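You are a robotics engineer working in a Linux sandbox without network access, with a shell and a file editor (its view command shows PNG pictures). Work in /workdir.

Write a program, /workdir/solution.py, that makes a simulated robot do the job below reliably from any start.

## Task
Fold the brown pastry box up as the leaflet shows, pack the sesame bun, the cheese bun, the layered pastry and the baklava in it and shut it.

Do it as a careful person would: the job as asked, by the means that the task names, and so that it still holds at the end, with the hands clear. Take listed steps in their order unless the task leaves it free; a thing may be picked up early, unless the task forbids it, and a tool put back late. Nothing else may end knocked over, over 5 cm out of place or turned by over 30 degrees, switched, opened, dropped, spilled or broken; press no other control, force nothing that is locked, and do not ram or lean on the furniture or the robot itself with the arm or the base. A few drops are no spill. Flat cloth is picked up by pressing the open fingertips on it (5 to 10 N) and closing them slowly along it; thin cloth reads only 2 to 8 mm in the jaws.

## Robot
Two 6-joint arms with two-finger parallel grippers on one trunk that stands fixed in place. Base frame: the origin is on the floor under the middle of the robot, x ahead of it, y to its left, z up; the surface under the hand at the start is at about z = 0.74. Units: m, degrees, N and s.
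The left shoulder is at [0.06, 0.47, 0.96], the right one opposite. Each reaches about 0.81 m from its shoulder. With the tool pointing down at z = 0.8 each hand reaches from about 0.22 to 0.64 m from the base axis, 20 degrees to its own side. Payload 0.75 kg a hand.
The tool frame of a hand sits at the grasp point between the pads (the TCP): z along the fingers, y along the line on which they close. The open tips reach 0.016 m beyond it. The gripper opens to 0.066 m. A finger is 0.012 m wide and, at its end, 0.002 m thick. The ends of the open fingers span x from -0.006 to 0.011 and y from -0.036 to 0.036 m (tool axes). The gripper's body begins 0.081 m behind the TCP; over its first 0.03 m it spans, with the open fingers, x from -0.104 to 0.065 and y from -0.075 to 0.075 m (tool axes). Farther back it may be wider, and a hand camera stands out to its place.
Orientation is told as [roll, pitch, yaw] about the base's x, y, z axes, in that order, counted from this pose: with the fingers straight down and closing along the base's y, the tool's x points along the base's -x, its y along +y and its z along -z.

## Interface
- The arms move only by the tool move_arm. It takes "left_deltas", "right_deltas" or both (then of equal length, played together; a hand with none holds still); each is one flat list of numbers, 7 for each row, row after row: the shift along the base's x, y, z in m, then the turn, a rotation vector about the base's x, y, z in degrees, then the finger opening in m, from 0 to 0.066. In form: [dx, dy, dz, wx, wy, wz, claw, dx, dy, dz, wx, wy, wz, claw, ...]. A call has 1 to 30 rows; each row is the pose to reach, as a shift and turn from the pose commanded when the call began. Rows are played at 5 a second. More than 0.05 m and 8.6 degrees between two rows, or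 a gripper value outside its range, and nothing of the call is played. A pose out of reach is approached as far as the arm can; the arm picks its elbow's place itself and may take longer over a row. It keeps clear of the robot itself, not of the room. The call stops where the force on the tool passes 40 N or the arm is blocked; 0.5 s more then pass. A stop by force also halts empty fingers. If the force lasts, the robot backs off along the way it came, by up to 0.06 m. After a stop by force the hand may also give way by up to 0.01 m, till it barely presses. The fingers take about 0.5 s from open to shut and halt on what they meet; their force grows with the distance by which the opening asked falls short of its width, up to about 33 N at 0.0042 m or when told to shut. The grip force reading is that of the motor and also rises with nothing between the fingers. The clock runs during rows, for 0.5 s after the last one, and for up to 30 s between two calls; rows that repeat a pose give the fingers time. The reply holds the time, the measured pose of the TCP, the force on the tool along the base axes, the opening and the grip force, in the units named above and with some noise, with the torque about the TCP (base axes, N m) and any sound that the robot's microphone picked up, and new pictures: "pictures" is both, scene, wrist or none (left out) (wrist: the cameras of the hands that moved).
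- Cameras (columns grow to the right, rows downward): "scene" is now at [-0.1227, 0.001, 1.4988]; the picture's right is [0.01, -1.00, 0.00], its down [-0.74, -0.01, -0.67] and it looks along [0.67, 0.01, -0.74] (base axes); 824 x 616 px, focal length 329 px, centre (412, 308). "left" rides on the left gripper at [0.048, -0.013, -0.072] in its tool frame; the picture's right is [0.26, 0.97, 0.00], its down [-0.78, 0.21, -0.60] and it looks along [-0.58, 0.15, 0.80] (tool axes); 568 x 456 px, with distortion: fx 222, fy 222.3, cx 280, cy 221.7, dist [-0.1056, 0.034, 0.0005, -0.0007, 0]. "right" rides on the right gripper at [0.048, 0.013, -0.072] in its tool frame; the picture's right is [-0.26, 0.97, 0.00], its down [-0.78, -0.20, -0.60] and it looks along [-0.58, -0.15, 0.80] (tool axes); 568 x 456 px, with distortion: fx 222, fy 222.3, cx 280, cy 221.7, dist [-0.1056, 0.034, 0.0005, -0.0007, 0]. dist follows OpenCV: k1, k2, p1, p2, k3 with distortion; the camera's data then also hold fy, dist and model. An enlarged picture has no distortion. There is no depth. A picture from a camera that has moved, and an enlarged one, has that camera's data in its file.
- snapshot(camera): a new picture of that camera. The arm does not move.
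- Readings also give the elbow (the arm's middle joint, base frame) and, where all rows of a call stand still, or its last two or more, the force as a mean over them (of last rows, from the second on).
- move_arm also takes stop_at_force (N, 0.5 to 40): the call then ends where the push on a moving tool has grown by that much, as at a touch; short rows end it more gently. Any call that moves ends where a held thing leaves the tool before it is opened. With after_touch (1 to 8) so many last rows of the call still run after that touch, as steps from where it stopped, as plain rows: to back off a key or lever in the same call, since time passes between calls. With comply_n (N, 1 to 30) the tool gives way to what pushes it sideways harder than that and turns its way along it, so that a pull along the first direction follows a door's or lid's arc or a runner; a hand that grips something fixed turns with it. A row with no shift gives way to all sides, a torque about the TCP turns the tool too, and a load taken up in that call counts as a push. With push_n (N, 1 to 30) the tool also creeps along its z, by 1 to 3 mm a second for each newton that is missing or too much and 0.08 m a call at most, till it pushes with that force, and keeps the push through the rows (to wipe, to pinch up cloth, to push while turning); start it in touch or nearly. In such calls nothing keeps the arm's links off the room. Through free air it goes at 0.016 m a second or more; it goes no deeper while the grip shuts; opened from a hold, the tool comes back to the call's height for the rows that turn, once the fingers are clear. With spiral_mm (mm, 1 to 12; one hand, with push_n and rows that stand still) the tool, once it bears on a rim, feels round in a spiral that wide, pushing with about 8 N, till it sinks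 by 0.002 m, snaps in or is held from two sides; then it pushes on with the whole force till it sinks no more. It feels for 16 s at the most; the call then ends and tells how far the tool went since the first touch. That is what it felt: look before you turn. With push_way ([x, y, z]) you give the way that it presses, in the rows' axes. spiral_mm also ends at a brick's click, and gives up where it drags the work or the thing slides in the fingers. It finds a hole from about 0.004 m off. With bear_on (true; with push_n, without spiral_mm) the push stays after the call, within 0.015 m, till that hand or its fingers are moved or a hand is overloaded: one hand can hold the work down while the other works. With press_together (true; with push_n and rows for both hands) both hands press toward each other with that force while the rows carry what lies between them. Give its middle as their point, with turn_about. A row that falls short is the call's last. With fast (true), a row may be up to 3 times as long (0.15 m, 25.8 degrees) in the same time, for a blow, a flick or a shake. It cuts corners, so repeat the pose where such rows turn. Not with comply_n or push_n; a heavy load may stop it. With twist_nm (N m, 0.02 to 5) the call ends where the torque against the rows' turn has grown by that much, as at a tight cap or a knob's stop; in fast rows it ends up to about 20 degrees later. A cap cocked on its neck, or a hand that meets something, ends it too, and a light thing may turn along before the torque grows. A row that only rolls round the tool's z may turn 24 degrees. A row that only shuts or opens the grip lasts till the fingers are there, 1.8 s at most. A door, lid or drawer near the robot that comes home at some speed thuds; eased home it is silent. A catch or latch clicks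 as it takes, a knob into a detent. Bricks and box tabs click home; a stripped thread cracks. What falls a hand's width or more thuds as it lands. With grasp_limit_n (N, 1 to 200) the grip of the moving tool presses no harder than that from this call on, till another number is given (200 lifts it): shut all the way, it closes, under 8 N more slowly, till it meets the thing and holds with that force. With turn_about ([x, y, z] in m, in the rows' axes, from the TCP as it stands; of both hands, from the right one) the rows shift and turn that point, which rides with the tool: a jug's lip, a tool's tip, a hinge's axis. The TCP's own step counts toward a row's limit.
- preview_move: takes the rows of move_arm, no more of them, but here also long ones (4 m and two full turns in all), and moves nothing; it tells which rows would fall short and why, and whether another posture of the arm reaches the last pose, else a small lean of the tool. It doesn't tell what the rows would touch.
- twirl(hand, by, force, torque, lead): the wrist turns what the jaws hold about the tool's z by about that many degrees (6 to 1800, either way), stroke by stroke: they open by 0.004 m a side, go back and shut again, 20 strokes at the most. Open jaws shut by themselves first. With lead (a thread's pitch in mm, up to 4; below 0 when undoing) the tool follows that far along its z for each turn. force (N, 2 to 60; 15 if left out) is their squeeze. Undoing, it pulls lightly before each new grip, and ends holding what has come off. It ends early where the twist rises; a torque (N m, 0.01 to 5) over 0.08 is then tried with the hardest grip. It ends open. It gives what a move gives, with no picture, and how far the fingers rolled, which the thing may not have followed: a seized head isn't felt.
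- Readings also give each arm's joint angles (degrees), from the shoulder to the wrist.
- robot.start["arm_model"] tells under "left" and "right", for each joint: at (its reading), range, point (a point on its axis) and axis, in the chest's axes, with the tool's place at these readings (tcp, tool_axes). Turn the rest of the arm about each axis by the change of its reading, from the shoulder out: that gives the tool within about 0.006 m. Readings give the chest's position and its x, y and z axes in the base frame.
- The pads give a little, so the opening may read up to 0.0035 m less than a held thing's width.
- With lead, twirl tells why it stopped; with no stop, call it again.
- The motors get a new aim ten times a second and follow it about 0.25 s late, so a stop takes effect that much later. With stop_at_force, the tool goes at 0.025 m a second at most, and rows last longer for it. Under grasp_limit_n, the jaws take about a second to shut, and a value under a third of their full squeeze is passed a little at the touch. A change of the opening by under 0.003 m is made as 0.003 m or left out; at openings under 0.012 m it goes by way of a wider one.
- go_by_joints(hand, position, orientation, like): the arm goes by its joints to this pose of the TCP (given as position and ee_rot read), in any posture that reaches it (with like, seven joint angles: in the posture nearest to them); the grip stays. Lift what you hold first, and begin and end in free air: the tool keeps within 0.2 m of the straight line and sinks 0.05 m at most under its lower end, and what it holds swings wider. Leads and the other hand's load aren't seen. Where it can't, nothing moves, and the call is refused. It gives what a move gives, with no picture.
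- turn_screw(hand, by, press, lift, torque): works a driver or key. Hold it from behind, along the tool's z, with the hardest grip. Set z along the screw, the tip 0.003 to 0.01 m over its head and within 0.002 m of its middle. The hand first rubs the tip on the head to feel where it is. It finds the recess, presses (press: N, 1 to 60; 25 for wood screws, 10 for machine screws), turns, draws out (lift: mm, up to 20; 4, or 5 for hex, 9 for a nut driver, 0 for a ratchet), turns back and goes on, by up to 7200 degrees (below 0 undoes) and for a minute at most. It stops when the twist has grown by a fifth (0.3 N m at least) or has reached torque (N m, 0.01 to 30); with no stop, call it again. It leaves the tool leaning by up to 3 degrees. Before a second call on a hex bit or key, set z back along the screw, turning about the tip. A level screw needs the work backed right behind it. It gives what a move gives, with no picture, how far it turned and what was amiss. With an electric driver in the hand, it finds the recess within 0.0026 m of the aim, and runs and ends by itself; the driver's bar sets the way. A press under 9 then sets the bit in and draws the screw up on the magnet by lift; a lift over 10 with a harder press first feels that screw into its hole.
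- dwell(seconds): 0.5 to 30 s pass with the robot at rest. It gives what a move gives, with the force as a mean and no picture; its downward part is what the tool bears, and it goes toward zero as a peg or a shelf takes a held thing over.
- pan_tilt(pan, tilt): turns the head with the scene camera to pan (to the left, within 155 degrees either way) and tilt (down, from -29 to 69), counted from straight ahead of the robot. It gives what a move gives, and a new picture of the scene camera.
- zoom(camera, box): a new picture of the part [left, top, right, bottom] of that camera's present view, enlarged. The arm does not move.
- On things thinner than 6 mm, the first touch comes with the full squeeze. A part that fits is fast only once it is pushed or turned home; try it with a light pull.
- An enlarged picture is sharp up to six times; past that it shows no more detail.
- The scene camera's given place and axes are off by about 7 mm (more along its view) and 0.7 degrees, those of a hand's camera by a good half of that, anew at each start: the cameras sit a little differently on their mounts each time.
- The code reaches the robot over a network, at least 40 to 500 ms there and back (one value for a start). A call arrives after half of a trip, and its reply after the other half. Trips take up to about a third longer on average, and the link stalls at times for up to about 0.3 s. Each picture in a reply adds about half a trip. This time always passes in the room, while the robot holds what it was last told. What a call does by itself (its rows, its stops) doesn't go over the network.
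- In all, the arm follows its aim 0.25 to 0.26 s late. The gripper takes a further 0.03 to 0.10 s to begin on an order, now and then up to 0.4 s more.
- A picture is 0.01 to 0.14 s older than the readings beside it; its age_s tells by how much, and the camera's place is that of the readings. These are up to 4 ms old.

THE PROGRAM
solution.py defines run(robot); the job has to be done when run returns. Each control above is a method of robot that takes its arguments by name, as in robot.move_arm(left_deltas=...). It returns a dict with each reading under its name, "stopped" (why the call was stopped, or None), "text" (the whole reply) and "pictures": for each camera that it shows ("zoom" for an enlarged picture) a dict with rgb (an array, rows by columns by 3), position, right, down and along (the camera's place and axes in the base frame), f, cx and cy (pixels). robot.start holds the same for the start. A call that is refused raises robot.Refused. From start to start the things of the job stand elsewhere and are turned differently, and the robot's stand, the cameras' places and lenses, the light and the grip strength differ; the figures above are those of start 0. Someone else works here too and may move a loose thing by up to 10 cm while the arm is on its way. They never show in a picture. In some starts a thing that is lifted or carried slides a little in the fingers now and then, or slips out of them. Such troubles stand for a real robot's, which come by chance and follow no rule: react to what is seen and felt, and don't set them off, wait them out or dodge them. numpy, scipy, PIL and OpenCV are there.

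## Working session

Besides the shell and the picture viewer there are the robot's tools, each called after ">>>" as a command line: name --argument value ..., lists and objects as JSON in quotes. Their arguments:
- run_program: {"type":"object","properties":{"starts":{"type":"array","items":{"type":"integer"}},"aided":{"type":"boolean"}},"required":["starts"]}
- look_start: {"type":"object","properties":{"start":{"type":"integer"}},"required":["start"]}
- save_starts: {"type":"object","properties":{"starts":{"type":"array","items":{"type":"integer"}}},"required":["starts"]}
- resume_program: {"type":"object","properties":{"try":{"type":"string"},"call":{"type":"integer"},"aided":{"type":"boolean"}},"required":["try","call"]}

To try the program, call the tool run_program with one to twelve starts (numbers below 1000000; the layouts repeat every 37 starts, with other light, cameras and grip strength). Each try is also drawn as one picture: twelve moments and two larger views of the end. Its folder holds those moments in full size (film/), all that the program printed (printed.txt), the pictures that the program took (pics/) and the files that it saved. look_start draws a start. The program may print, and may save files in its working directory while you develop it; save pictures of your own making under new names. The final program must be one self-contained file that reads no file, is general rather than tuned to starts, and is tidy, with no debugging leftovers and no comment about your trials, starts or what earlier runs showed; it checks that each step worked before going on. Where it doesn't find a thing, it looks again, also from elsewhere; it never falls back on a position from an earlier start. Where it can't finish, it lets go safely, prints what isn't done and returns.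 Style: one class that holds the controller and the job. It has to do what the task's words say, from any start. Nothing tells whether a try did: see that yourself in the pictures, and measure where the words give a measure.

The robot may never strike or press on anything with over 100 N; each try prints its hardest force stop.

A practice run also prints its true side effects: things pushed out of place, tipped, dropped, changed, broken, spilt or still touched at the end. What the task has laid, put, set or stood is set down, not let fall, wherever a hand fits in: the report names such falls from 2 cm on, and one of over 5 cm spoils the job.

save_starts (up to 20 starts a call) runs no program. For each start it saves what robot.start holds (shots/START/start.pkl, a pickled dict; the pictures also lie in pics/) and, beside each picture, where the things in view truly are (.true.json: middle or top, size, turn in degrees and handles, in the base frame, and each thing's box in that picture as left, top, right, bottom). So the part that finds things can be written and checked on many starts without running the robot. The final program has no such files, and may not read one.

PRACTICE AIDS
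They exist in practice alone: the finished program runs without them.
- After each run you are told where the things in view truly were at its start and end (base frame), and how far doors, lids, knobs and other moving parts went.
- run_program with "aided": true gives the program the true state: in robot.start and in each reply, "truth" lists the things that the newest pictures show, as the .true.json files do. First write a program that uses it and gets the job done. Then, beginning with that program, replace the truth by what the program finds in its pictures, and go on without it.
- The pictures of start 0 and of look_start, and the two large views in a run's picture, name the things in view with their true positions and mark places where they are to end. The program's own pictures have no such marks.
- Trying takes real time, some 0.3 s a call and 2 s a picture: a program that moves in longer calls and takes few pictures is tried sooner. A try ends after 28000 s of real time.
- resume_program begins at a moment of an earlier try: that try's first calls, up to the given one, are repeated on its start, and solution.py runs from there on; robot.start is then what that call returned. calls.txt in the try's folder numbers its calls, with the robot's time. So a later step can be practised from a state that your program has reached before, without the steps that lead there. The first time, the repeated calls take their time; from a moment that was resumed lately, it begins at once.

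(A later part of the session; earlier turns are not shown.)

```bash
cd /workdir && cat src/b_pastry.py src/c_ctrl.py | head -c 29500
```

```text
# ---------------------------------------------------------------- pastries

PASTRY_BASE = 0.003                       # pan and card lift a pastry by about as much


def pastry_kind(name, width, length, height, domed):
    """A convex model: a dome on an oval or a block, with its length along y."""
    if domed:
        c, s = cos_sin(np.arange(0, 360, 15))
        rings = ((0.04, 0.71), (0.11, 0.93), (0.19, 1.0), (0.47, 0.95), (0.71, 0.81), (0.89, 0.58), (0.99, 0.25))
        points = np.vstack([np.c_[c * radius, s * radius, np.full(len(c), 2 * z)] for z, radius in rings])
    else:
        points = np.array([(x, y, z) for x in (-1, 1) for y in (-1, 1) for z in (0, 2)])
    return SimpleNamespace(name=name, width=width, length=length, height=height,
                           points=points * (width / 2, length / 2, height / 2) + PASTRY_BASE * Z)


BUN = pastry_kind("bun", 0.053, 0.069, 0.031, True)
LAYERED = pastry_kind("layered pastry", 0.046, 0.056, 0.027, False)
BAKLAVA = pastry_kind("baklava", 0.038, 0.048, 0.025, False)
PLACES_IN_BOX = ((BUN, vec(0.031, 0.029)), (BUN, vec(-0.031, -0.031)), (LAYERED, vec(-0.033, 0.039)), (BAKLAVA, vec(0.037, -0.037)))


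def pastry_edge_rating(inside, outside):
    """From 0 to 1: a pastry has a sharp outline and nothing grey within it, whereas its pan is grey."""
    warm_inside, warm_outside = (np.clip((yellowness(side) - 0.1) / 0.15, 0, 1) for side in (inside, outside))
    return warm_inside * (0.75 * np.tanh(contrast_of(inside - outside) / 0.3) + 0.25 * (1 - warm_outside))


def pastry_outline(view, kind, place, count=60):
    """Points along the outline that a pastry at (x, y, yaw, lift) shows to the view, and their directions."""
    points = apply(flat_pose(*place[:3]), kind.points) + place[3] * Z
    hull = cv2.convexHull(project(view, points).astype(np.float32), returnPoints=False)[:, 0]
    ring = points[np.r_[hull, hull[0]]]
    run = np.r_[0, np.cumsum(np.linalg.norm(np.diff(project(view, ring), axis=0), axis=1))]
    outline = np.column_stack([np.interp(np.linspace(0, run[-1], count, endpoint=False), run, column) for column in ring.T])
    return outline, np.roll(outline, 1, 0) - np.roll(outline, -1, 0)


def pastry_match(view, kind, place):
    points, _ = pastry_outline(view, kind, place)
    outline = project(view, points)
    outward = (np.roll(outline, -1, 0) - np.roll(outline, 1, 0))[:, ::-1] * (1, -1)
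    outward *= view.focal[0] / np.linalg.norm(points[0] - view.pose[:3, 3]) / (np.linalg.norm(outward, axis=1)[:, None] + 1e-9)
    offsets = outward * vec(0.0007, 0.0015, 0.003)[:, None, None]
    match = pastry_edge_rating(sample(view.log, outline - offsets), sample(view.log, outline + offsets))
    return np.where(sample(view.black, outline + offsets, 1) > 0.01, 0.35, match).mean()


def colours_on(view, place):
    grid = np.arange(-0.018, 0.018, 0.001)
    return top_view(view, view.log, place[0] + grid, place[1] + grid, 0.022 + place[3])


def shows_green(view, place):
    """The baklava alone has green in it."""
    log = colours_on(view, place)
    return ((log[..., 1] - log[..., 0] > 0.04) & (yellowness(log) > 0.2)).mean() > 0.015


def fit_pastry(view, kind, place):
    steps = np.diag([0.001, 0.001, 3, 0])[:3]
    for size in (3, 1):
        result = minimize(lambda change: -pastry_match(view, kind, place + change @ steps), NONE, method="Nelder-Mead",
                          options=dict(initial_simplex=np.vstack([NONE, np.eye(3) * size]), xatol=0.2, fatol=0.002))
        place = place + result.x @ steps
    return SimpleNamespace(kind=kind, xy=place[:2], yaw=place[2], lift=place[3], match=-result.fun,
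                           redness=np.mean(colours_on(view, place) @ vec(1, -1, 0)))


def find_pastries(view, middle, span, lift=0.0):
    """All that looks like a pastry within span of a point, the best first; lift is its height over the table."""
    maps, shifts = edge_maps(view, view.black, middle, span + 0.13, 0.002, pastry_edge_rating), np.arange(-span, span, 0.002)
    yaws, fits = np.arange(0, 180, 10), []
    for kind in (BUN, LAYERED, BAKLAVA):
        votes = np.array([edge_votes(maps, *pastry_outline(view, kind, (*middle[:2], yaw, lift)), shifts) for yaw in yaws])
        peaks = np.argwhere(votes == maximum_filter(votes, (7, 5, 5), mode="wrap"))
        peaks = peaks[np.argsort(-votes[tuple(peaks.T)])[:150]]
        places = [vec(middle[0] + shifts[i], middle[1] + shifts[j], yaws[k], lift) for k, i, j in peaks]
        places = [place for place in places if shows_green(view, place) == (kind is BAKLAVA)]
        places.sort(key=lambda place: -pastry_match(view, kind, place))
        fits += [fit_pastry(view, kind, place) for place in places[:12]]
    found = []
    for fit in sorted(fits, key=lambda fit: -fit.match):
        if fit.match > 0.55 and all(np.linalg.norm(fit.xy - other.xy) > 0.035 for other in found):
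            found.append(fit)
    return found


def find_again(view, pastry):
    """The pastry in a close view, also if it has come to lie on something; None if it is not there."""
    fits = []
    for lift in np.arange(0, 0.033, 0.004):
        if all(fit.match < 0.85 for fit in fits):
            fits += [fit for fit in find_pastries(view, pastry.xy, 0.035, lift) if fit.kind is pastry.kind]
    return max(fits, key=lambda fit: fit.match - 3 * fit.lift, default=None)


class Setback(Exception):
    """A step did not go as planned."""


class PastryBoxJob:
    """Drives both arms in calibrated coordinates and does the job."""

    def __init__(self, robot):
        self.robot = robot
        self.reading = dict(robot.start)
        self.head = robot.start["pictures"][SCENE]
        self.joint_offset = {hand: np.zeros(6) for hand in MIRROR}
        self.mount = {camera: np.zeros(6) for camera in (LEFT, RIGHT, SCENE)}
        self.box, self.folds, self.questions = None, np.zeros(PANEL_COUNT), ()
        self.room, self.edge, self.clicks, self.locked = None, None, 0, False
        self.packed, self.unfinished_carries = [], 0
        self.hands = {hand: SimpleNamespace(finger=0, lag=np.zeros(6), push=NONE) for hand in MIRROR}
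        for hand, state in self.hands.items():
            self.take_up(hand)
            state.sent = state.sent[0], TOOL_DOWN

    # ------------------------------------------------------------ motion

    def call(self, control, **arguments):
        try:
            reply = getattr(self.robot, control)(**arguments)
        except self.robot.Refused as refusal:
            raise Setback(f"{control} was refused: {refusal}") from None
        self.reading.update(reply)
        self.clicks += sum(line.count("click") for line in reply["text"].splitlines() if "heard" in line)
        return reply

    def told_pose(self, hand):
        R = Rotation.from_euler("xyz", self.reading[hand + "_ee_rot"], degrees=True).as_matrix() @ TOOL_DOWN
        return np.array(self.reading[hand + "_position"]), R

    def joints(self, hand):
        coarse = np.radians(self.reading[hand + "_joint angles"])[[0, 1, 3, 4, 5, 6]]
        q = inverse(hand, *self.told_pose(hand), coarse)
        return coarse if q is None else q

    def gap(self, hand):
        return self.reading[hand + "_grip_width"]

    def tip_in_tool(self, hand, gap):
        """The steered point: the end of one finger's inner face, or midway between the two."""
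        return vec(TIP_X, self.hands[hand].finger * gap / 2, TIP_Z)

    def tip(self, hand):
        p, R = forward(hand, self.joints(hand) + self.joint_offset[hand])
        return p + R @ self.tip_in_tool(hand, self.gap(hand))

    def miss(self, hand):
        """How far the tip is from where it was sent."""
        return self.tip(hand) - self.hands[hand].p

    def steer_finger(self, hand, finger):
        state = self.hands[hand]
        state.p = state.p + state.R[:, 1] * (finger - state.finger) * state.gap / 2
        state.finger = finger

    def resting_command(self, hand):
        """The command that keeps the hand where it is; the robot falls back on it after a stop."""
        q = self.joints(hand)
        return forward(hand, q if self.pressing(hand) else q - 0.85 * sag(hand, q))

    def pressing(self, hand):
        return self.hands[hand].push[2] < -8

    def take_up(self, hand, sent=None):
        """Goes on from where the hand is."""
        state = self.hands[hand]
        state.sent = sent or self.resting_command(hand)
        state.p, state.R = self.tip(hand), forward(hand, self.joints(hand) + self.joint_offset[hand])[1]
        state.q, state.gap, state.push = self.joints(hand), self.gap(hand), NONE

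    def posture(self, hand, p, R, gap, near=None):
        """Joint readings that put the tip at p, None if the arm has none."""
        q = inverse(hand, p - R @ self.tip_in_tool(hand, gap), R, near)
        if q is None:
            return None
        q = q - self.joint_offset[hand]
        return q if ((q > JOINT_RANGE[:, 0]) & (q < JOINT_RANGE[:, 1])).all() else None

    def eased(self, hand, p, R, gap):
        """The orientation, leaned toward the shoulder if the arm cannot reach p otherwise."""
        axis = unit(np.cross(R[:, 2], p - shoulder(hand)))
        for angle in range(0, 40, 2):
            tried = turn(axis * angle) @ R
            if wrist_reach(hand, p, tried) < 0.595 and self.posture(hand, p, tried, gap) is not None:
                return tried
        return R

    def spread_out(self, paths, step, twist):
        """Fills the paths in with small steps, the same number for each hand."""
        keys = ("p", "R", "gap", "push")
        rows = {hand: [{key: getattr(self.hands[hand], key) for key in keys}] for hand in paths}
        for k in range(max(map(len, paths.values()))):
            legs = {hand: (rows[hand][-1], {**rows[hand][-1], **path[min(k, len(path) - 1)]})
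                    for hand, path in paths.items()}
            count = max(max(np.linalg.norm(b["p"] - a["p"]) / step, np.linalg.norm(turn_between(b["R"], a["R"])) / twist)
                        for a, b in legs.values())
            count = max(1, int(np.ceil(count - 1e-6)))
            for hand, (a, b) in legs.items():
                for share in np.arange(1, count + 1) / count:
                    row = {key: a[key] * (1 - share) + b[key] * share for key in ("p", "gap", "push")}
                    rows[hand].append({**row, "R": turn(turn_between(b["R"], a["R"]) * share) @ a["R"]})
        return {hand: path[1:] for hand, path in rows.items()}

    def commands(self, hand, rows):
        """Poses to command so that the soft joints reach the rows and press with the rows' push."""
        state, out = self.hands[hand], []
        last, lag = state.q, state.lag
        for row in rows:
            q = self.posture(hand, row["p"], row["R"], row["gap"], last)
            if q is None or row["p"][2] < TABLE - 0.006:
                raise Setback(f"the {hand} hand cannot go to {np.round(row['p'], 3)}")
            lag, last = np.clip(lag + (q - last) / np.radians(0.25), -1, 1), q
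            give = jacobian(hand, q, self.tip_in_tool(hand, row["gap"])).T @ row["push"] / JOINT_STIFFNESS
            droop = sag(hand, q)
            lead = (JOINT_FRICTION + FRICTION_PER_SAG * np.abs(droop)) * lag
            out.append((*forward(hand, q - droop + lead + give), row["gap"]))
        return out, dict(rows[-1], q=last, lag=lag)

    def move(self, paths, step=0.03, twist=7, hold=0, **options):
        """Moves the hands along lists of waypoints, each with any of p, R, gap and push, and stays hold rows."""
        paths = {hand: [path] if isinstance(path, dict) else path for hand, path in paths.items()}
        rows = {hand: path + path[-1:] * hold for hand, path in self.spread_out(paths, step, twist).items()}
        planned = {hand: self.commands(hand, path) for hand, path in rows.items()}
        reply = self.play([dict(zip(rows, poses)) for poses in zip(*(poses for poses, _ in planned.values()))], **options)
        for hand, (_, reached) in planned.items():
            vars(self.hands[hand]).update(reached)
        return reply

    def within_limits(self, goals):
        """The commands with more of them in between wherever a step is longer than the robot allows."""
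        rows = [{hand: self.hands[hand].sent for hand in goals[0]}]
        for goal in goals:
            legs = {hand: (p, R, goal[hand][0] - p, turn_between(goal[hand][1], R)) for hand, (p, R, *_) in rows[-1].items()}
            count = 1 + int(max(max(np.linalg.norm(leg[2]) / 0.048, np.linalg.norm(leg[3]) / 8.3) for leg in legs.values()))
            rows += [{hand: (p + shift * share, turn(twist * share) @ R, goal[hand][2])
                      for hand, (p, R, shift, twist) in legs.items()} for share in np.arange(1, count + 1) / count]
        return rows[1:]

    def play(self, goals, pictures=None, carrying=False, **options):
        """Sends the commands; card that slips from between the fingers halts the robot but is no reason to end."""
        while goals:
            goals = self.within_limits(goals)
            batch, goals = goals[:30], goals[30:]
            for hand in batch[0]:
                p0, R0 = self.hands[hand].sent
                options[hand + "_deltas"] = [float(x) for p, R, gap in (row[hand] for row in batch)
                                             for x in (*(p - p0), *turn_between(R, R0), np.clip(gap, 0, FULL_GAP))]
            if pictures and not goals:
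                options["pictures"] = pictures
            reply = self.call("move_arm", **options)
            slipped = re.search(r"row (\d+).*left the tool", reply["stopped"] or "")
            if slipped and not carrying:
                resting = {hand: (*state.sent, state.gap) for hand, state in self.hands.items()}
                goals = [{**resting, **row} for row in batch[int(slipped[1]) - 1:] + goals]
                for hand, state in self.hands.items():
                    state.sent = self.resting_command(hand)
            elif reply["stopped"]:
                for hand in MIRROR:
                    self.take_up(hand)
                raise Setback(f"the arm was stopped: {reply['stopped']}")
            else:
                for hand, (p, R, _) in batch[-1].items():
                    self.hands[hand].sent = p, R
                if max(map(float, re.findall(r"short by ([\d.]+) m", reply["text"])), default=0) > 0.008:
                    for hand in batch[-1]:
                        self.take_up(hand, self.hands[hand].sent)
                    raise Setback("the arm fell short")
        return reply

    def settle(self, hand):
        """In free air: where the hand comes to rest shows how far the robot's commanded pose is from the one on record."""
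        state = self.hands[hand]
        (p, R), (goal, axes) = self.told_pose(hand), forward(hand, state.q)
        gain = 1 if np.linalg.norm(p - goal) > 0.003 else 0.5
        state.sent = state.sent[0] + gain * (p - goal), turn(gain * turn_between(R, axes)) @ state.sent[1]

    def travel(self, goals, hold=1, **options):
        """Long moves through free air, evenly in the joints and never lower than their ends."""
        paths = {}
        for hand, goal in goals.items():
            state = self.hands[hand]
            goal = {"R": state.R, "gap": state.gap, **goal}
            q = self.posture(hand, goal["p"], goal["R"], goal["gap"])
            if q is None:
                raise Setback(f"the {hand} hand cannot reach {np.round(goal['p'], 3)}")
            paths[hand] = []
            count = 2 + int(np.abs(q - state.q).max() / np.radians(7))
            for share in np.arange(1, count + 1) / count:
                p, R = forward(hand, state.q + (q - state.q) * share + self.joint_offset[hand])
                p = p + R @ self.tip_in_tool(hand, goal["gap"])
                p[2] = max(p[2], min(state.p[2], goal["p"][2]))
                paths[hand].append(dict(p=p, R=R, gap=goal["gap"], push=NONE))
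        reply = self.move(paths, step=0.047, twist=8.2, hold=hold, **options)
        for hand in goals:
            self.settle(hand)
        return reply

    def clear_height(self, hand):
        """The height at which a hand passes over all that is on its side of the table."""
        card = card_points(self.box, self.folds) if self.box is not None else np.zeros((1, 3))
        near = card[:, 2] if hand == LEFT else card[card[:, 1] < card[:, 1].min() + 0.18, 2]
        return max(TABLE + 0.1, near.max() + 0.04)

    def lift(self, *hands):
        """Takes the hands straight up, with the jaws a little open so that no card comes along."""
        paths = {}
        for hand in hands:
            state = self.hands[hand]
            up, gap = vec(*state.p[:2], max(state.p[2], self.clear_height(hand))), max(state.gap, 0.012)
            paths[hand] = [dict(push=NONE), dict(p=up, R=self.eased(hand, up, state.R, gap), gap=gap)]
        self.move(paths)

    def park(self, *hands):
        """Takes the hands out of the way and out of the head camera's view of the work."""
        spots = {hand: vec(0.3, -0.52 * MIRROR[hand], TABLE + 0.29) for hand in hands}
        hands = [hand for hand in hands if np.linalg.norm(self.hands[hand].p - spots[hand]) > 0.04]
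        low = [hand for hand in hands if self.hands[hand].p[2] < self.clear_height(hand) - 0.005]
        if low:
            self.lift(*low)
        for hand in hands:
            self.steer_finger(hand, 0)
        if hands:
            self.travel({hand: dict(p=spots[hand], R=self.leaning(0, 0, 45, False)) for hand in hands})

    def let_go(self):
        """Frees both hands from whatever they hold or press on, the upper one first, and parks them."""
        for hand, state in sorted(self.hands.items(), key=lambda item: -item[1].p[2]):
            for back in (0.03, 0.0, 0.0):
                try:
                    if state.p[2] < self.clear_height(hand):
                        self.steer_finger(hand, 0)
                        opened = min(FULL_GAP, max(state.gap, self.gap(hand) + 0.014))
                        self.move({hand: [dict(push=NONE), dict(gap=opened), {}, dict(p=state.p - back * state.R[:, 2])]})
                    self.park(hand)
                    break
                except Setback:
                    continue

    # ------------------------------------------------------------ the box's frame

    def at(self, x, y, z=0.0):
        return apply(self.box, vec(x, y, z))

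    def way(self, x, y, z=0.0):
        return self.box[:3, :3] @ vec(x, y, z)

    def in_box(self, p):
        return (p - self.box[:3, 3]) @ self.box[:3, :3]

    def leaning(self, to_x, to_y, facing, in_box=True):
        """Tool orientation with the wrist leaning toward X and Y and the hand's camera facing a bearing."""
        c, s = cos_sin(facing)
        R = tool_axes(-vec(*np.tan(np.radians([to_x, to_y])), 1), vec(-s, c, 0))
        return self.box[:3, :3] @ R if in_box else R

    def reaching(self, hand, points, facing, lean=(0, 0), reach=0.575):
        """The orientation with the least added lean toward the shoulder that brings all points within reach."""
        toward = unit((shoulder(hand) - np.mean(points, 0))[:2]) @ self.box[:2, :2]
        for extra in np.arange(0, 0.7, 0.025):
            R = self.leaning(*np.degrees(np.arctan(np.tan(np.radians(lean)) + extra * toward)), facing)
            if wrist_reach(hand, np.array(points), R) < reach:
                return R
        raise Setback(f"the box is out of the {hand} hand's reach")

    def tip_clearance(self, hand, R):
        """How far the lowest corner of the fingertip lies below the steered point."""
        finger = self.hands[hand].finger
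        thickness = abs(R[2, 1]) if finger == 0 else max(0, -finger * R[2, 1])
        return abs(R[2, 0]) * TIP_HALF_WIDTH + thickness * TIP_THICKNESS

    # ------------------------------------------------------------ seeing

    def camera_pose(self, view, joint_offset, mount):
        pose = view.told @ nudge(mount)
        if view.camera == SCENE:
            return pose
        true, told = (rigid(*forward(view.camera, view.q + offset)[::-1]) for offset in (joint_offset, 0))
        return true @ np.linalg.inv(told) @ pose

    def view(self, camera, picture):
        view = make_view(picture)
        view.camera, view.q = camera, None if camera == SCENE else self.joints(camera)
        view.pose = self.camera_pose(view, self.joint_offset.get(camera), self.mount[camera])
        return view

    def hand_view(self, hand):
        return self.view(hand, self.call("snapshot", camera=hand)["pictures"][hand])

    def scene_view(self, points):
        """An enlarged picture of the head camera that shows all the points."""
        head = self.view(SCENE, self.head)
        pixels, size = project(head, points), np.array(head.rgb.shape[1::-1])
        half = np.minimum(((pixels.max(0) - pixels.min(0)) / size).max() / 2 * size + 12, size / 2)
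        middle = np.clip((pixels.max(0) + pixels.min(0)) / 2, half, size - half)
        window = [int(x) for x in (*(middle - half), *(middle + half))]
        return self.view(SCENE, self.call("zoom", camera=SCENE, box=window)["pictures"]["zoom"])

    def area_view(self, middle, span):
        return self.scene_view(np.array([(middle[0] + x, middle[1] + y, TABLE) for x in (-span, span) for y in (-span, span)]))

    def box_view(self, questions=()):
        states = [{}] + [states[k] for states in questions for k in (0, len(states) // 2, -1)]
        return self.scene_view(np.vstack([card_points(self.box, with_angles(self.folds, state)) for state in states]))

    def turn_head(self, pan=8, tilt=54):
        self.head = self.call("pan_tilt", pan=pan, tilt=tilt)["pictures"][SCENE]
        return self.view(SCENE, self.head)

    def find_blank(self):
        """Finds the flat blank anywhere on the table and returns a close view of it with the fit."""
        for pan, tilt in ((8, 54), (25, 45), (-15, 45)):
            view = self.turn_head(pan, tilt)
            fits = [fit_box([view], pose, self.folds, (0.01, 0.01, 0.01, 0.5, 0.5, 3), reaches=(6, 4, 3, 3))
                    for pose in search_box(view, flat_pose(0.45, 0.1, 0), self.folds, 0.42, range(-90, 91, 2))]
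            self.box = max(fits, key=lambda fit: fit.hits).pose
            view = self.box_view()
            fit = fit_box([view], self.box, self.folds, (0.02, 0.02, 0.02, 2, 2, 3))
            if fit.quality > 0.6:
                self.box = flat_pose(*place_of(fit.pose))
                return view, fit
        raise Setback("the flat box is not in sight")

    def look(self, *questions, hands=()):
        """Brings the box's place up to date, and its creases as far as they are asked about."""
        views = [self.box_view(questions)] + [self.hand_view(hand) for hand in hands]
        fit = fit_state(views, self.box, self.folds, questions)
        if fit.quality < 0.66:
            wide = self.area_view(self.at(0, 0.05), 0.4)
            models = [self.folds] + [sure_part(self.folds, questions)] * bool(questions)
            found = max((fit_on_table([wide], pose, model) for model in models
                         for pose in search_box(wide, self.box, model, 0.15, range(-44, 45, 2))), key=lambda fit: fit.hits)
            if apart(found.pose, fit.pose) > 0.003:
                self.box = found.pose
                views[0] = self.box_view(questions)
                fit = max(fit, fit_state(views, self.box, self.folds, questions), key=lambda fit: fit.quality)
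        if fit.quality < 0.45:
            raise Setback("the box is not in sight")
        self.box, self.folds = fit.pose, fit.folds
        return fit

    # ------------------------------------------------------------ calibration

    def calibrate(self):
        """Finds the joints' offsets and the cameras' places from pictures of the blank in several postures."""
        postures = {LEFT: [(0, 0, 90), (-25, 0, 45), (20, 0, 0), (0, 30, -30), (0, 0, -90), (0, -20, 10)],
                    RIGHT: [(-10, -25, 90), (0, -5, 80), (-30, -10, 55), (-20, -35, 35), (15, -20, 5), (-5, -30, -25)]}
        self.park(LEFT, RIGHT)
        view, fit = self.find_blank()
        shots = [self.measure_shot(view, fit)]
        for hand, over in ((LEFT, -0.03), (RIGHT, -0.13)):
            for to_x, to_y, facing in postures[hand]:
                R, p = self.leaning(to_x, to_y, facing, False), self.at(0, over, 0.13)
                p[0] = np.clip(p[0], 0.33, 0.40)
                while wrist_reach(hand, p, R) > 0.575:
                    p[1] -= 0.01 * MIRROR[hand]
                reply = self.travel({hand: dict(p=p, R=R, gap=FULL_GAP)}, hold=2, pictures="wrist")
                view = self.view(hand, reply["pictures"][hand])
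                fit = self.fit_loosely(view, self.tip(hand))
                if fit.quality > 0.7 and fit.hits > 60:
                    shots.append(self.measure_shot(view, fit))
                    self.solve_calibration(shots)
            self.park(hand)
            if sum(shot.view.camera == hand for shot in shots) < 4:
                raise Setback(f"the {hand} hand's camera does not see the flat box")
            before = self.box
            self.look()
            if apart(before, self.box) > 0.006:
                raise Setback("the flat box has been moved")
        head = self.view(SCENE, self.head)
        self.room, self.edge = free_room(head), front_edge(head)

    def fit_loosely(self, view, tip):
        """Fits the blank to a picture of a hand whose pose may be some degrees off."""
        best = None
        for tilt in [NONE] + [sign * 3 * axis for axis in (X, Y, Z) for sign in (1, -1)]:
            start = rigid(turn(tilt), tip - turn(tilt) @ tip) @ self.box
            fit = fit_box([view], start, self.folds, (0.02, 0.02, 0.02, 6, 6, 6), reaches=(20, 14, 10, 7, 5, 3, 3))
            if best is None or fit.hits > best.hits:
                best = fit
            if best.quality > 0.9:
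                break
        return best

    @staticmethod
    def measure_shot(view, fit):
        """The blank's pose before the camera, with weights that allow for what the model leaves out."""
        lever = np.radians(np.cross(np.eye(3), fit.pose[:3, 3] - view.pose[:3, 3]).T)
        carry = np.block([[np.eye(3), lever], [np.zeros((3, 3)), np.eye(3)]])
        covariance = fit.covariance + carry @ np.diag([0.0004] * 3 + [0.1 * (view.camera != SCENE)] * 3) ** 2 @ carry.T
        return SimpleNamespace(view=view, seen=fit.pose, then=view.pose, weights=np.linalg.inv(np.linalg.cholesky(covariance)))

    def solve_calibration(self, shots):
        joint_spread = np.radians([0.6, 0.8, 0.8, 2.2, 2.2, 2.2])
        hand_spread, scene_spread = [0.003] * 3 + [0.35] * 3, [0.006, 0.006, 0.01, 0.6, 0.6, 0.6]
        spread = np.r_[joint_spread, joint_spread, hand_spread, hand_spread, scene_spread]

        def unpack(x):
            parts = (x[:30] * spread).reshape(5, 6)
            return (dict(zip((LEFT, RIGHT), parts)), dict(zip((LEFT, RIGHT, SCENE), parts[2:])),
                    self.box @ nudge(vec(x[30] / 100, x[31] / 100, 0, 0, 0, x[32])))

        def misfit(x):
            offsets, mounts, box = unpack(x)
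            out = [x[:30]]
            for shot in shots:
                camera = shot.view.camera
                seen = shot.then @ np.linalg.inv(self.camera_pose(shot.view, offsets.get(camera), mounts[camera])) @ box
                out.append(shot.weights @ np.r_[seen[:3, 3] - shot.seen[:3, 3], turn_between(seen[:3, :3], shot.seen[:3, :3])])
            return np.concatenate(out)

        solution = least_squares(misfit, np.zeros(33), loss="soft_l1", f_scale=2)
        self.joint_offset, self.mount, self.box = unpack(solution.x)
        for hand, state in self.hands.items():
            self.take_up(hand, state.sent)
        return solution
```

```bash
cd /workdir && cat src/b_pastry.py src/c_ctrl.py | tail -c +29501
```

```text
(no output)
```

```bash
cd /workdir && sed -n 1,330p src/d_job.py
```

```text
    # ------------------------------------------------------------ holding and sliding the box

    def hover(self, hand, p, R, gap, finger=0, watch=False):
        """Brings the tip to p from above; with watch, only if the box is still where it was."""
        height = self.clear_height(hand)
        if self.hands[hand].p[2] < height - 0.005:
            self.lift(hand)
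        self.steer_finger(hand, finger)
        above = vec(p[0], p[1], max(p[2], height))
        self.travel({hand: dict(p=above, R=self.eased(hand, above, R, gap), gap=gap)})
        if watch:
            self.confirm_box()
        self.move({hand: dict(p=p, R=self.eased(hand, p, R, gap))})
        if np.linalg.norm(self.miss(hand)) > 0.01:
            raise Setback(f"the {hand} hand has met something on its way down")

    def confirm_box(self):
        before = self.box
        self.look()
        if apart(before, self.box) > 0.008:
            raise Setback("the box has been moved")

    def press_down(self, hand, x, y, R, force, gap=0.0, height=CARD):
        """Sets the fingertips on the card and leaves them pressing."""
        self.steer_finger(hand, 0)
        spot = self.at(x, y, height + self.tip_clearance(hand, R))
        self.hover(hand, spot + 0.014 * Z, R, gap, watch=True)
        self.move({hand: [dict(p=spot), dict(push=-force / 2 * Z), dict(push=-force * Z)]}, step=0.005)

    def crowding(self, place, spare):
        """How deep the box at (x, y, yaw), with further points that need room, would reach into other things."""
        points = apply(flat_pose(*place), np.vstack([card_points(np.eye(4), self.folds)[::2], *spare]))
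        return np.maximum(0.012 - room_at(self.room, points), 0).max()

    def station(self, xs, ys, spare=(), inset=0.045):
        """The free place that is nearest to the first x and y, within the bounds that follow and well on the table."""
        xs = np.maximum(xs, self.edge + inset)
        places = [vec(x, y, 0) for x in np.arange(xs[1], xs[2] + 0.001, 0.005) for y in np.arange(ys[1], ys[2] + 0.001, 0.005)]
        return min(places, key=lambda place: 8 * self.crowding(place, spare) + np.hypot(place[0] - xs[0], place[1] - ys[0]))

    def route(self, goal):
        """Motions of the box step by step to a goal, on a way bent round what is in between."""
        start = place_of(self.box)
        shares = np.linspace(0, 1, 3 + int(apart(self.box, flat_pose(*goal)) / 0.025))[1:, None]
        routes = [(start + (goal - start) * shares + vec(x, y, 0) * np.sin(np.pi * shares), np.hypot(x, y))
                  for x in (0, -0.03, 0.03) for y in (0, -0.02, 0.02, 0.04)]
        places = min(routes, key=lambda route: np.mean([self.crowding(place, ()) for place in route[0]]) + route[1] / 40)[0]
        return [flat_pose(*place) @ np.linalg.inv(self.box) for place in places]

    def dragging_spot(self, hand, goal):
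        """Where and how a fingertip presses on the flat blank to drag it; None if the arm does not reach that far."""
        y = 0.18 if hand == LEFT else -0.168
        x = np.clip(0.36 - self.at(0, y)[0], -0.04, 0.055)
        ends = [self.at(x, y), apply(flat_pose(*goal), vec(x, y, 0))]
        try:
            return x, y, self.reaching(hand, ends, 45 if hand == LEFT else 20)
        except Setback:
            return None

    def drag(self, goal, force=9):
        """It takes both hands to turn the flat blank; the left one alone can only draw it nearer."""
        start = place_of(self.box)
        goal = start + (goal - start) * min(1, 0.11 / apart(self.box, flat_pose(*goal)))
        spots = {hand: spot for hand in MIRROR for spot in [self.dragging_spot(hand, goal)] if spot}
        if len(spots) < 2:
            goal[2] = start[2]
        paths = {}
        for hand, spot in spots.items():
            self.press_down(hand, *spot, force)
        for hand in spots:
            first = self.hands[hand].p
            track = [first] + [first + CREEP * (apply(motion, first) - first) for motion in self.route(goal)]
            paths[hand] = [dict(p=b, push=force * (0.45 * unit(b - a) - Z)) for a, b in zip(track, track[1:])]
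            paths[hand].append(dict(push=-force * Z))
        self.move(paths, step=0.04)
        self.box = flat_pose(*goal)
        self.lift(*spots)

    def grip_wall(self, p, R, force=20):
        self.hover(LEFT, p, R, 0.026, watch=True)
        self.move({LEFT: dict(gap=0.0)}, hold=5, grasp_limit_n=force)

    def release_wall(self):
        self.move({LEFT: [dict(push=NONE), dict(gap=0.026), {}]}, hold=1)
        self.park(LEFT)

    def lead(self, goal):
        """Slides the box by one of its standing sides."""
        self.park(RIGHT)
        e, state = -1 if self.folds[SIDE[-1]] > 75 and self.box[0, 3] > 0.44 else 1, self.hands[LEFT]
        spot = self.at(e * (SIDE_X + 0.04 * cos_sin(self.folds[SIDE[e]])[0]), 0, 0.04)
        self.grip_wall(spot, self.eased(LEFT, spot, self.leaning(0, 0, 90), 0))
        self.move({LEFT: [dict(p=apply(motion, state.p), R=motion[:3, :3] @ state.R) for motion in self.route(goal)]},
                  step=0.015, twist=4, hold=2)
        self.box = flat_pose(*goal)
        self.release_wall()

    def bring_to(self, goal, slack=0.012):
        """Slides the box to a place unless it is there already."""
        for _ in range(7):
            if apart(self.box, flat_pose(*goal)) < slack:
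                return
            if self.folds[SIDE[1]] > 75:
                self.lead(goal)
            else:
                self.drag(goal)
            self.look()
        if apart(self.box, flat_pose(*goal)) > 2 * slack:
            raise Setback("the box does not slide to where it is needed")

    def hold_floor(self):
        """Presses on the floor between the raised sides, with the left hand leaning away from the right one."""
        if not self.pressing(LEFT) or np.linalg.norm(self.in_box(self.tip(LEFT)) - vec(0, 0.026, 0)) > 0.011:
            self.press_down(LEFT, 0, 0.026, self.leaning(10, 22, 90), 18)
            self.look()

    def until(self, done, action, tries, trouble):
        """Repeats an action, which ends with a look at its outcome, until it is done."""
        for _ in range(tries):
            if done():
                return
            try:
                action()
            except Setback as setback:
                print(f"Starting over, as {setback}.")
                self.let_go()
                self.take_stock()
        if not done():
            raise Setback(trouble)

    def take_stock(self):
        """Looks at the box after a step was broken off, with the creases in question that were being folded."""
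        if self.room is not None:
            self.look(*self.questions)

    def check(self, *hands):
        """Parks the hands and looks at the creases that are being folded."""
        self.park(*hands)
        self.look(*self.questions)

    # ------------------------------------------------------------ sides and ears

    def tipped(self, p, R, hinge, out, tilt):
        """A grip that is given in the box's frame, once the floor is tipped about one of its creases."""
        turned = turn(tilt * np.cross(Z, out))
        return dict(p=self.at(*(hinge + turned @ (p - hinge))), R=self.box[:3, :3] @ turned @ R)

    def expect_grip(self, least):
        if self.gap(LEFT) < least:
            raise Setback("the box has slipped out of the jaws")

    def crease_by_tipping(self, panel, hinge, out, spot, lean, R):
        """The right hand keeps a flat panel on the table while the left one tips the floor up by the far side."""
        self.park(RIGHT)
        grip = vec(SIDE_X + 0.04 * cos_sin(self.folds[SIDE[1]])[0], 0.05, 0.04), R
        self.grip_wall(**self.tipped(*grip, hinge, out, 0))
        self.press_down(RIGHT, *spot, self.leaning(*lean, -90), 20)
        self.move({LEFT: [self.tipped(*grip, hinge - 0.002 * out, out, tilt) for tilt in range(5, 51, 5)]}, hold=20)
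        self.expect_grip(0.0008)
        self.move({LEFT: [self.tipped(*grip, hinge, out, tilt) for tilt in range(45, 19, -5)]})
        self.move({RIGHT: [dict(push=NONE), dict(p=self.hands[RIGHT].p - 0.08 * self.hands[RIGHT].R[:, 2])]})
        self.move({LEFT: [self.tipped(*grip, hinge, out, tilt) for tilt in (15, 10, 6, 3, 0)]})
        self.release_wall()
        self.folds[panel] = 20
        self.check(RIGHT)

    def pry(self, e, y, force):
        """Pushes one open finger against the edge of a low side and lifts the edge by friction."""
        R, inward, length = self.leaning(e * 8, 0, 90), self.way(-e, 0), 0.0535
        finger, rest = -int(np.sign(R[:, 1] @ inward)), max(self.folds[SIDE[e]], 0)
        self.steer_finger(LEFT, finger)
        c0, s0 = cos_sin(rest)
        below = min(length * s0, 0.012)
        down = -5 * Z if below < 0.012 else NONE
        edge = self.at(e * (SIDE_X + length * c0 - 0.14 * below), y, length * s0 - below + self.tip_clearance(LEFT, R))
        self.hover(LEFT, edge - inward * 0.01 + 0.014 * Z, R, FULL_GAP, finger)
        holding = self.hands[RIGHT].push
        self.move({LEFT: [dict(p=edge - inward * 0.01), dict(push=down), dict(p=edge),
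                          dict(push=inward * force / 2 + down), dict(push=inward * force + 0.8 * down)],
                   RIGHT: [{}, {}, {}, dict(push=holding - inward * force / 4), dict(push=holding - inward * force / 2)]},
                  step=0.005)
        start = self.tip(LEFT)
        arc = [dict(p=start, push=force * inward)]
        for k, (c, s) in enumerate(zip(*cos_sin(np.linspace(rest, min(rest + 40, 55), 9)[1:]))):
            arc.append(dict(p=start + length * ((c0 - c) * inward + (s - s0) * Z), push=np.interp(k, (3, 7), (force, 6)) * inward))
        self.move({LEFT: arc, RIGHT: [{}] * 6 + [dict(push=holding)]}, hold=1)
        if self.miss(LEFT) @ inward < 0.009:
            return True
        self.move({LEFT: [dict(push=NONE), dict(p=edge - inward * 0.012 + 0.05 * Z)]})
        self.lift(LEFT)
        self.look(angles_of(SIDE[e], 0, 45), hands=[LEFT])
        return False

    def behind(self, hinge, out, radius, angle, force=2.0):
        """A fingertip behind a panel that it pushes over, round a crease of the floor."""
        c, s = cos_sin(angle)
        along, normal = c * out + s * Z, c * Z - s * out
        return dict(p=self.at(*(hinge + along * radius + (Z - normal) * CARD / 2)), push=force * self.way(*normal))

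    def raise_side(self, e):
        """Folds a side nearly flat onto the floor, since the crease gives back two fifths of it."""
        self.questions = angles_of(SIDE[e], 0, 114), angles_of(EAR[e, 1], -69, 30), angles_of(EAR[e, -1], -69, 30)
        flat = self.folds[SIDE[e]] < 14
        if e > 0:
            self.bring_to(self.station((0.355, 0.33, 0.37), (0.17, 0.16, 0.205), [vec(0.16, 0, 0)]))
        else:
            self.bring_to(self.station((0.4, 0.385, 0.41), (0.165, 0.15, 0.185), inset=0.135 if flat else 0.045), 0.008)
        if e < 0 and flat:
            return self.crease_by_tipping(SIDE[e], -SIDE_X * X, -X, (-0.107, -0.05), (-4, -30), self.leaning(0, 0, -90, False))
        self.park(LEFT)
        x, y, lean = (-0.018, -0.04, (0, -32)) if e > 0 else (0.018, -0.075, (-5, -32))
        self.press_down(RIGHT, x, y, self.reaching(RIGHT, [self.at(x, y)], 0, lean, 0.586), 22)
        self.look()
        hinge, out, rest = vec(e * SIDE_X, 0.005, 0), e * X, self.folds[SIDE[e]]
        if rest > 45:
            R = self.leaning(e * 8, 0, 90)
            spot = hinge + out * (WALL * max(cos_sin(rest)[0], 0.2) + 0.014) + Z * max(0.006, 0.044 * cos_sin(rest - 25)[1])
            self.hover(LEFT, self.at(*spot), R, 0.06, int(np.sign(R[:, 1] @ self.way(*out))))
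        elif not any(self.pry(e, hinge[1], np.interp(self.folds[SIDE[e]], (12, 20), (force, 6))) for force in (16, 18, 18, 18)):
            raise Setback("the side could not be lifted")
        path = [dict(self.behind(hinge + 0.02 * share * Y, out, 0.044, angle), gap=0.06 - 0.04 * share)
                for angle in np.linspace(max(rest, 52), 136, 10) for share in [np.interp(angle, (55, 110), (0, 1))]]
        hinge = hinge + 0.02 * Y
        path += [self.behind(hinge, out, 0.044, angle, force) for angle, force in ((143, 6), (150, 10), (150, 10), (157, 13), (163, 16))]
        self.move({LEFT: path}, hold=22)
        self.move({LEFT: [self.behind(hinge, out, 0.046, angle, 0) for angle in (150, 135, 120, 105, 90, 78)]})
        self.folds[[SIDE[e], EAR[e, 1], EAR[e, -1]]] = 94, -40, -40
        self.check(LEFT, RIGHT)

    def raise_sides(self):
        for e in (1, -1):
            self.until(lambda: self.folds[SIDE[e]] > 86, lambda: self.raise_side(e), 8, "a side does not stay up")

    def on_panel(self, panel, angles, point, along, normal):
        """Tip and tool for jaws that straddle a panel at a point, all given in the flat blank."""
        T = panel_poses(self.box, with_angles(self.folds, angles))[panel]
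        return dict(p=apply(T, point), R=T[:3, :3] @ tool_axes(along, normal))

    def on_ear(self, e, f, angle, side=94):
        """Jaws that straddle an ear from above; the hand's camera swings round the far side."""
        c, s = cos_sin(np.interp(angle, (60, 100), (24, 0)) if f < 0 else 0)
        return self.on_panel(EAR[e, f], {EAR[e, f]: angle, SIDE[e]: side}, vec(e * 0.118, f * 0.125, 0), vec(-e * c, f * s, 0), -f * Z)

    def fold_ear(self, e, f):
        self.questions = angles_of(SIDE[e], 69, 108), angles_of(EAR[e, f], -69, 114)
        if not self.pressing(RIGHT):
            self.bring_to(self.station((0.395, 0.355, 0.4), (0.175, 0.17, 0.215), [vec(0.13, 0, 0)]), 0.018)
            self.park(LEFT)
            self.press_down(RIGHT, 0, -0.19, self.leaning(0, -28, -90), 16, 0.05)
            self.look()
        rest, top = self.folds[EAR[e, f]], 158 if f > 0 else 154
        start = max(rest, -15)
        grip, spot = self.on_ear(e, f, start), self.on_ear(e, f, rest, self.folds[SIDE[e]])["p"]
        self.hover(LEFT, spot + 0.04 * Z, grip["R"], 0.045)
        self.move({LEFT: [dict(p=spot), dict(p=grip["p"], gap=0.0)]}, step=0.015, hold=4, grasp_limit_n=12)
        self.move({LEFT: [self.on_ear(e, f, angle) for angle in np.linspace(start, top, 23)[1:]]}, twist=8.2, hold=12)
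        back = [self.on_ear(e, f, angle) for angle in np.linspace(top, 0.56 * top, 10)[1:]]
        self.move({LEFT: back + [dict(gap=0.02), {}, dict(p=back[-1]["p"] + 0.07 * Z)]}, twist=8.2)
        self.folds[EAR[e, f]] = 0.56 * top
        self.check(LEFT)

    def fold_ears(self):
        for e, f in ((1, 1), (-1, 1), (1, -1), (-1, -1)):
            self.until(lambda: self.folds[EAR[e, f]] > 76, lambda: self.fold_ear(e, f), 4, "an ear does not stay in")
        self.park(RIGHT)

    # ------------------------------------------------------------ front wall

    def across_front(self, outward, sideways=0):
        """Tool that closes across the front wall, leaning out from the wall and along it."""
        return self.box[:3, :3] @ turn(outward * X) @ turn(sideways * Y) @ self.leaning(0, 0, 0, False)

    def crease_front_wall(self):
        self.questions = [front_angles(np.arange(0, 60, 1.5), ((0, 0), (5, 5)))]
        self.bring_to(self.station((0.35, 0.335, 0.36), (0.145, 0.125, 0.165)), 0.014)
        self.crease_by_tipping(FRONT, -END_Y * Y, -Y, (-0.015, -0.118), (0, -30), self.leaning(0, 30, 90, False))

    def inner_wall_is_creased(self):
        return self.folds[TOP] + self.folds[INNER] > 65

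    def roll_pose(self, front, over, lean, reach):
        """One fingertip on the inner wall near its end, the other behind the front wall.

        A straight inner wall takes the front wall along; with a creased one, the other finger has to stand it up.
        """
        top, creased = min(0.8 * over, 90), self.inner_wall_is_creased()
        folds = with_angles(self.folds, {FRONT: front, TOP: top, INNER: over - top})
        p, (c, s) = apply(panel_poses(np.eye(4), folds)[INNER], vec(0, -0.152 - reach, -CARD / 2)), cos_sin(over)
        slack = 0.001 if creased else np.interp(over, (135, 165), (0.008, 0.001))
        gap = (p[1] + END_Y + CARD / 2 + slack) / cos_sin(lean)[0] if front > 88 and over > 80 else 1.6 * (p[2] - 0.012)
        push = (self.way(0, 1) if creased else self.way(0, c, -s)) * np.interp(over, (20, 60, 140, 165), (0, 4, 4, 0))
        return dict(p=self.at(*p), R=self.across_front(lean, np.interp(lean, (0, 30), (-32, 0))), gap=min(gap, 0.064), push=push)

    def stand_front_wall_up(self):
        """Gives the angle by which the inner wall is rolled over afterwards."""
        front, creased = self.folds[FRONT] - np.interp(self.folds[FRONT], (20, 55), (12, 0)), self.inner_wall_is_creased()
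        fronts = np.r_[np.arange(front, 84, 8), 88]
        overs = 160 - fronts if creased else np.full(len(fronts), max(self.folds[TOP] + self.folds[INNER] - 12, 12))
        path = [self.roll_pose(*angles, *((40, 0.045) if creased else (35, 0.042))) for angles in zip(fronts, overs)]
        self.hover(RIGHT, path[0]["p"] + self.way(0, -0.022, 0.005 * creased), path[0]["R"], path[0]["gap"], 1)
        self.move({RIGHT: path}, step=0.015)
        if self.miss(RIGHT)[2] > 0.012:
            raise Setback("a fingertip has caught on the front wall")
        return overs[-1]

    def roll_inner_wall(self):
        """Raises the front wall, rolls the inner wall over the ears and squeezes the two together."""
        self.bring_to(self.station((0.35, 0.335, 0.36), (0.145, 0.125, 0.165)), 0.016)
        self.hold_floor()
        over = self.stand_front_wall_up()
        stages = ((35, 35, 0.043), (55, 34, 0.043), (75, 32, 0.043), (90, 26, 0.042), (105, 18, 0.042), (120, 10, 0.042),
                  (135, 5, 0.042), (150, 2, 0.042), (160, 0, 0.041), (170, 0, 0.038), (180, 0, 0.034))
        path = [self.roll_pose(90, *stage) for stage in stages if stage[0] > over + 5 for _ in range(1 + (stage[0] >= 120))]
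        self.move({RIGHT: path}, step=0.01, twist=6, grasp_limit_n=200)
        self.move({RIGHT: dict(gap=0.004)}, hold=5)
        if self.gap(RIGHT) < 0.012 and self.miss(RIGHT)[2] < 0.01:
            self.draw_down(RIGHT)
            self.folds[[FRONT, TOP, INNER]] = 90, 78, 101
        held = self.hands[RIGHT].p
        self.move({RIGHT: [dict(push=NONE), dict(gap=0.014, p=held + self.way(0, 0.003)), {}, {},
                           dict(gap=0.05, p=held + self.way(0, 0.022, 0.006)), {}]})
        self.lift(RIGHT)
        self.check(LEFT, RIGHT)

    def draw_down(self, hand):
        """The jaws ease their squeeze, slide down the rolled wall and take the inner wall along, tabs first."""
        self.move({hand: dict(gap=0.009)}, hold=3)
        self.move({hand: dict(gap=0.0)}, hold=4, grasp_limit_n=7)
        self.move({hand: dict(p=vec(*self.hands[hand].p[:2], TABLE + 0.013), push=-12 * Z)}, step=0.003, hold=2)
```

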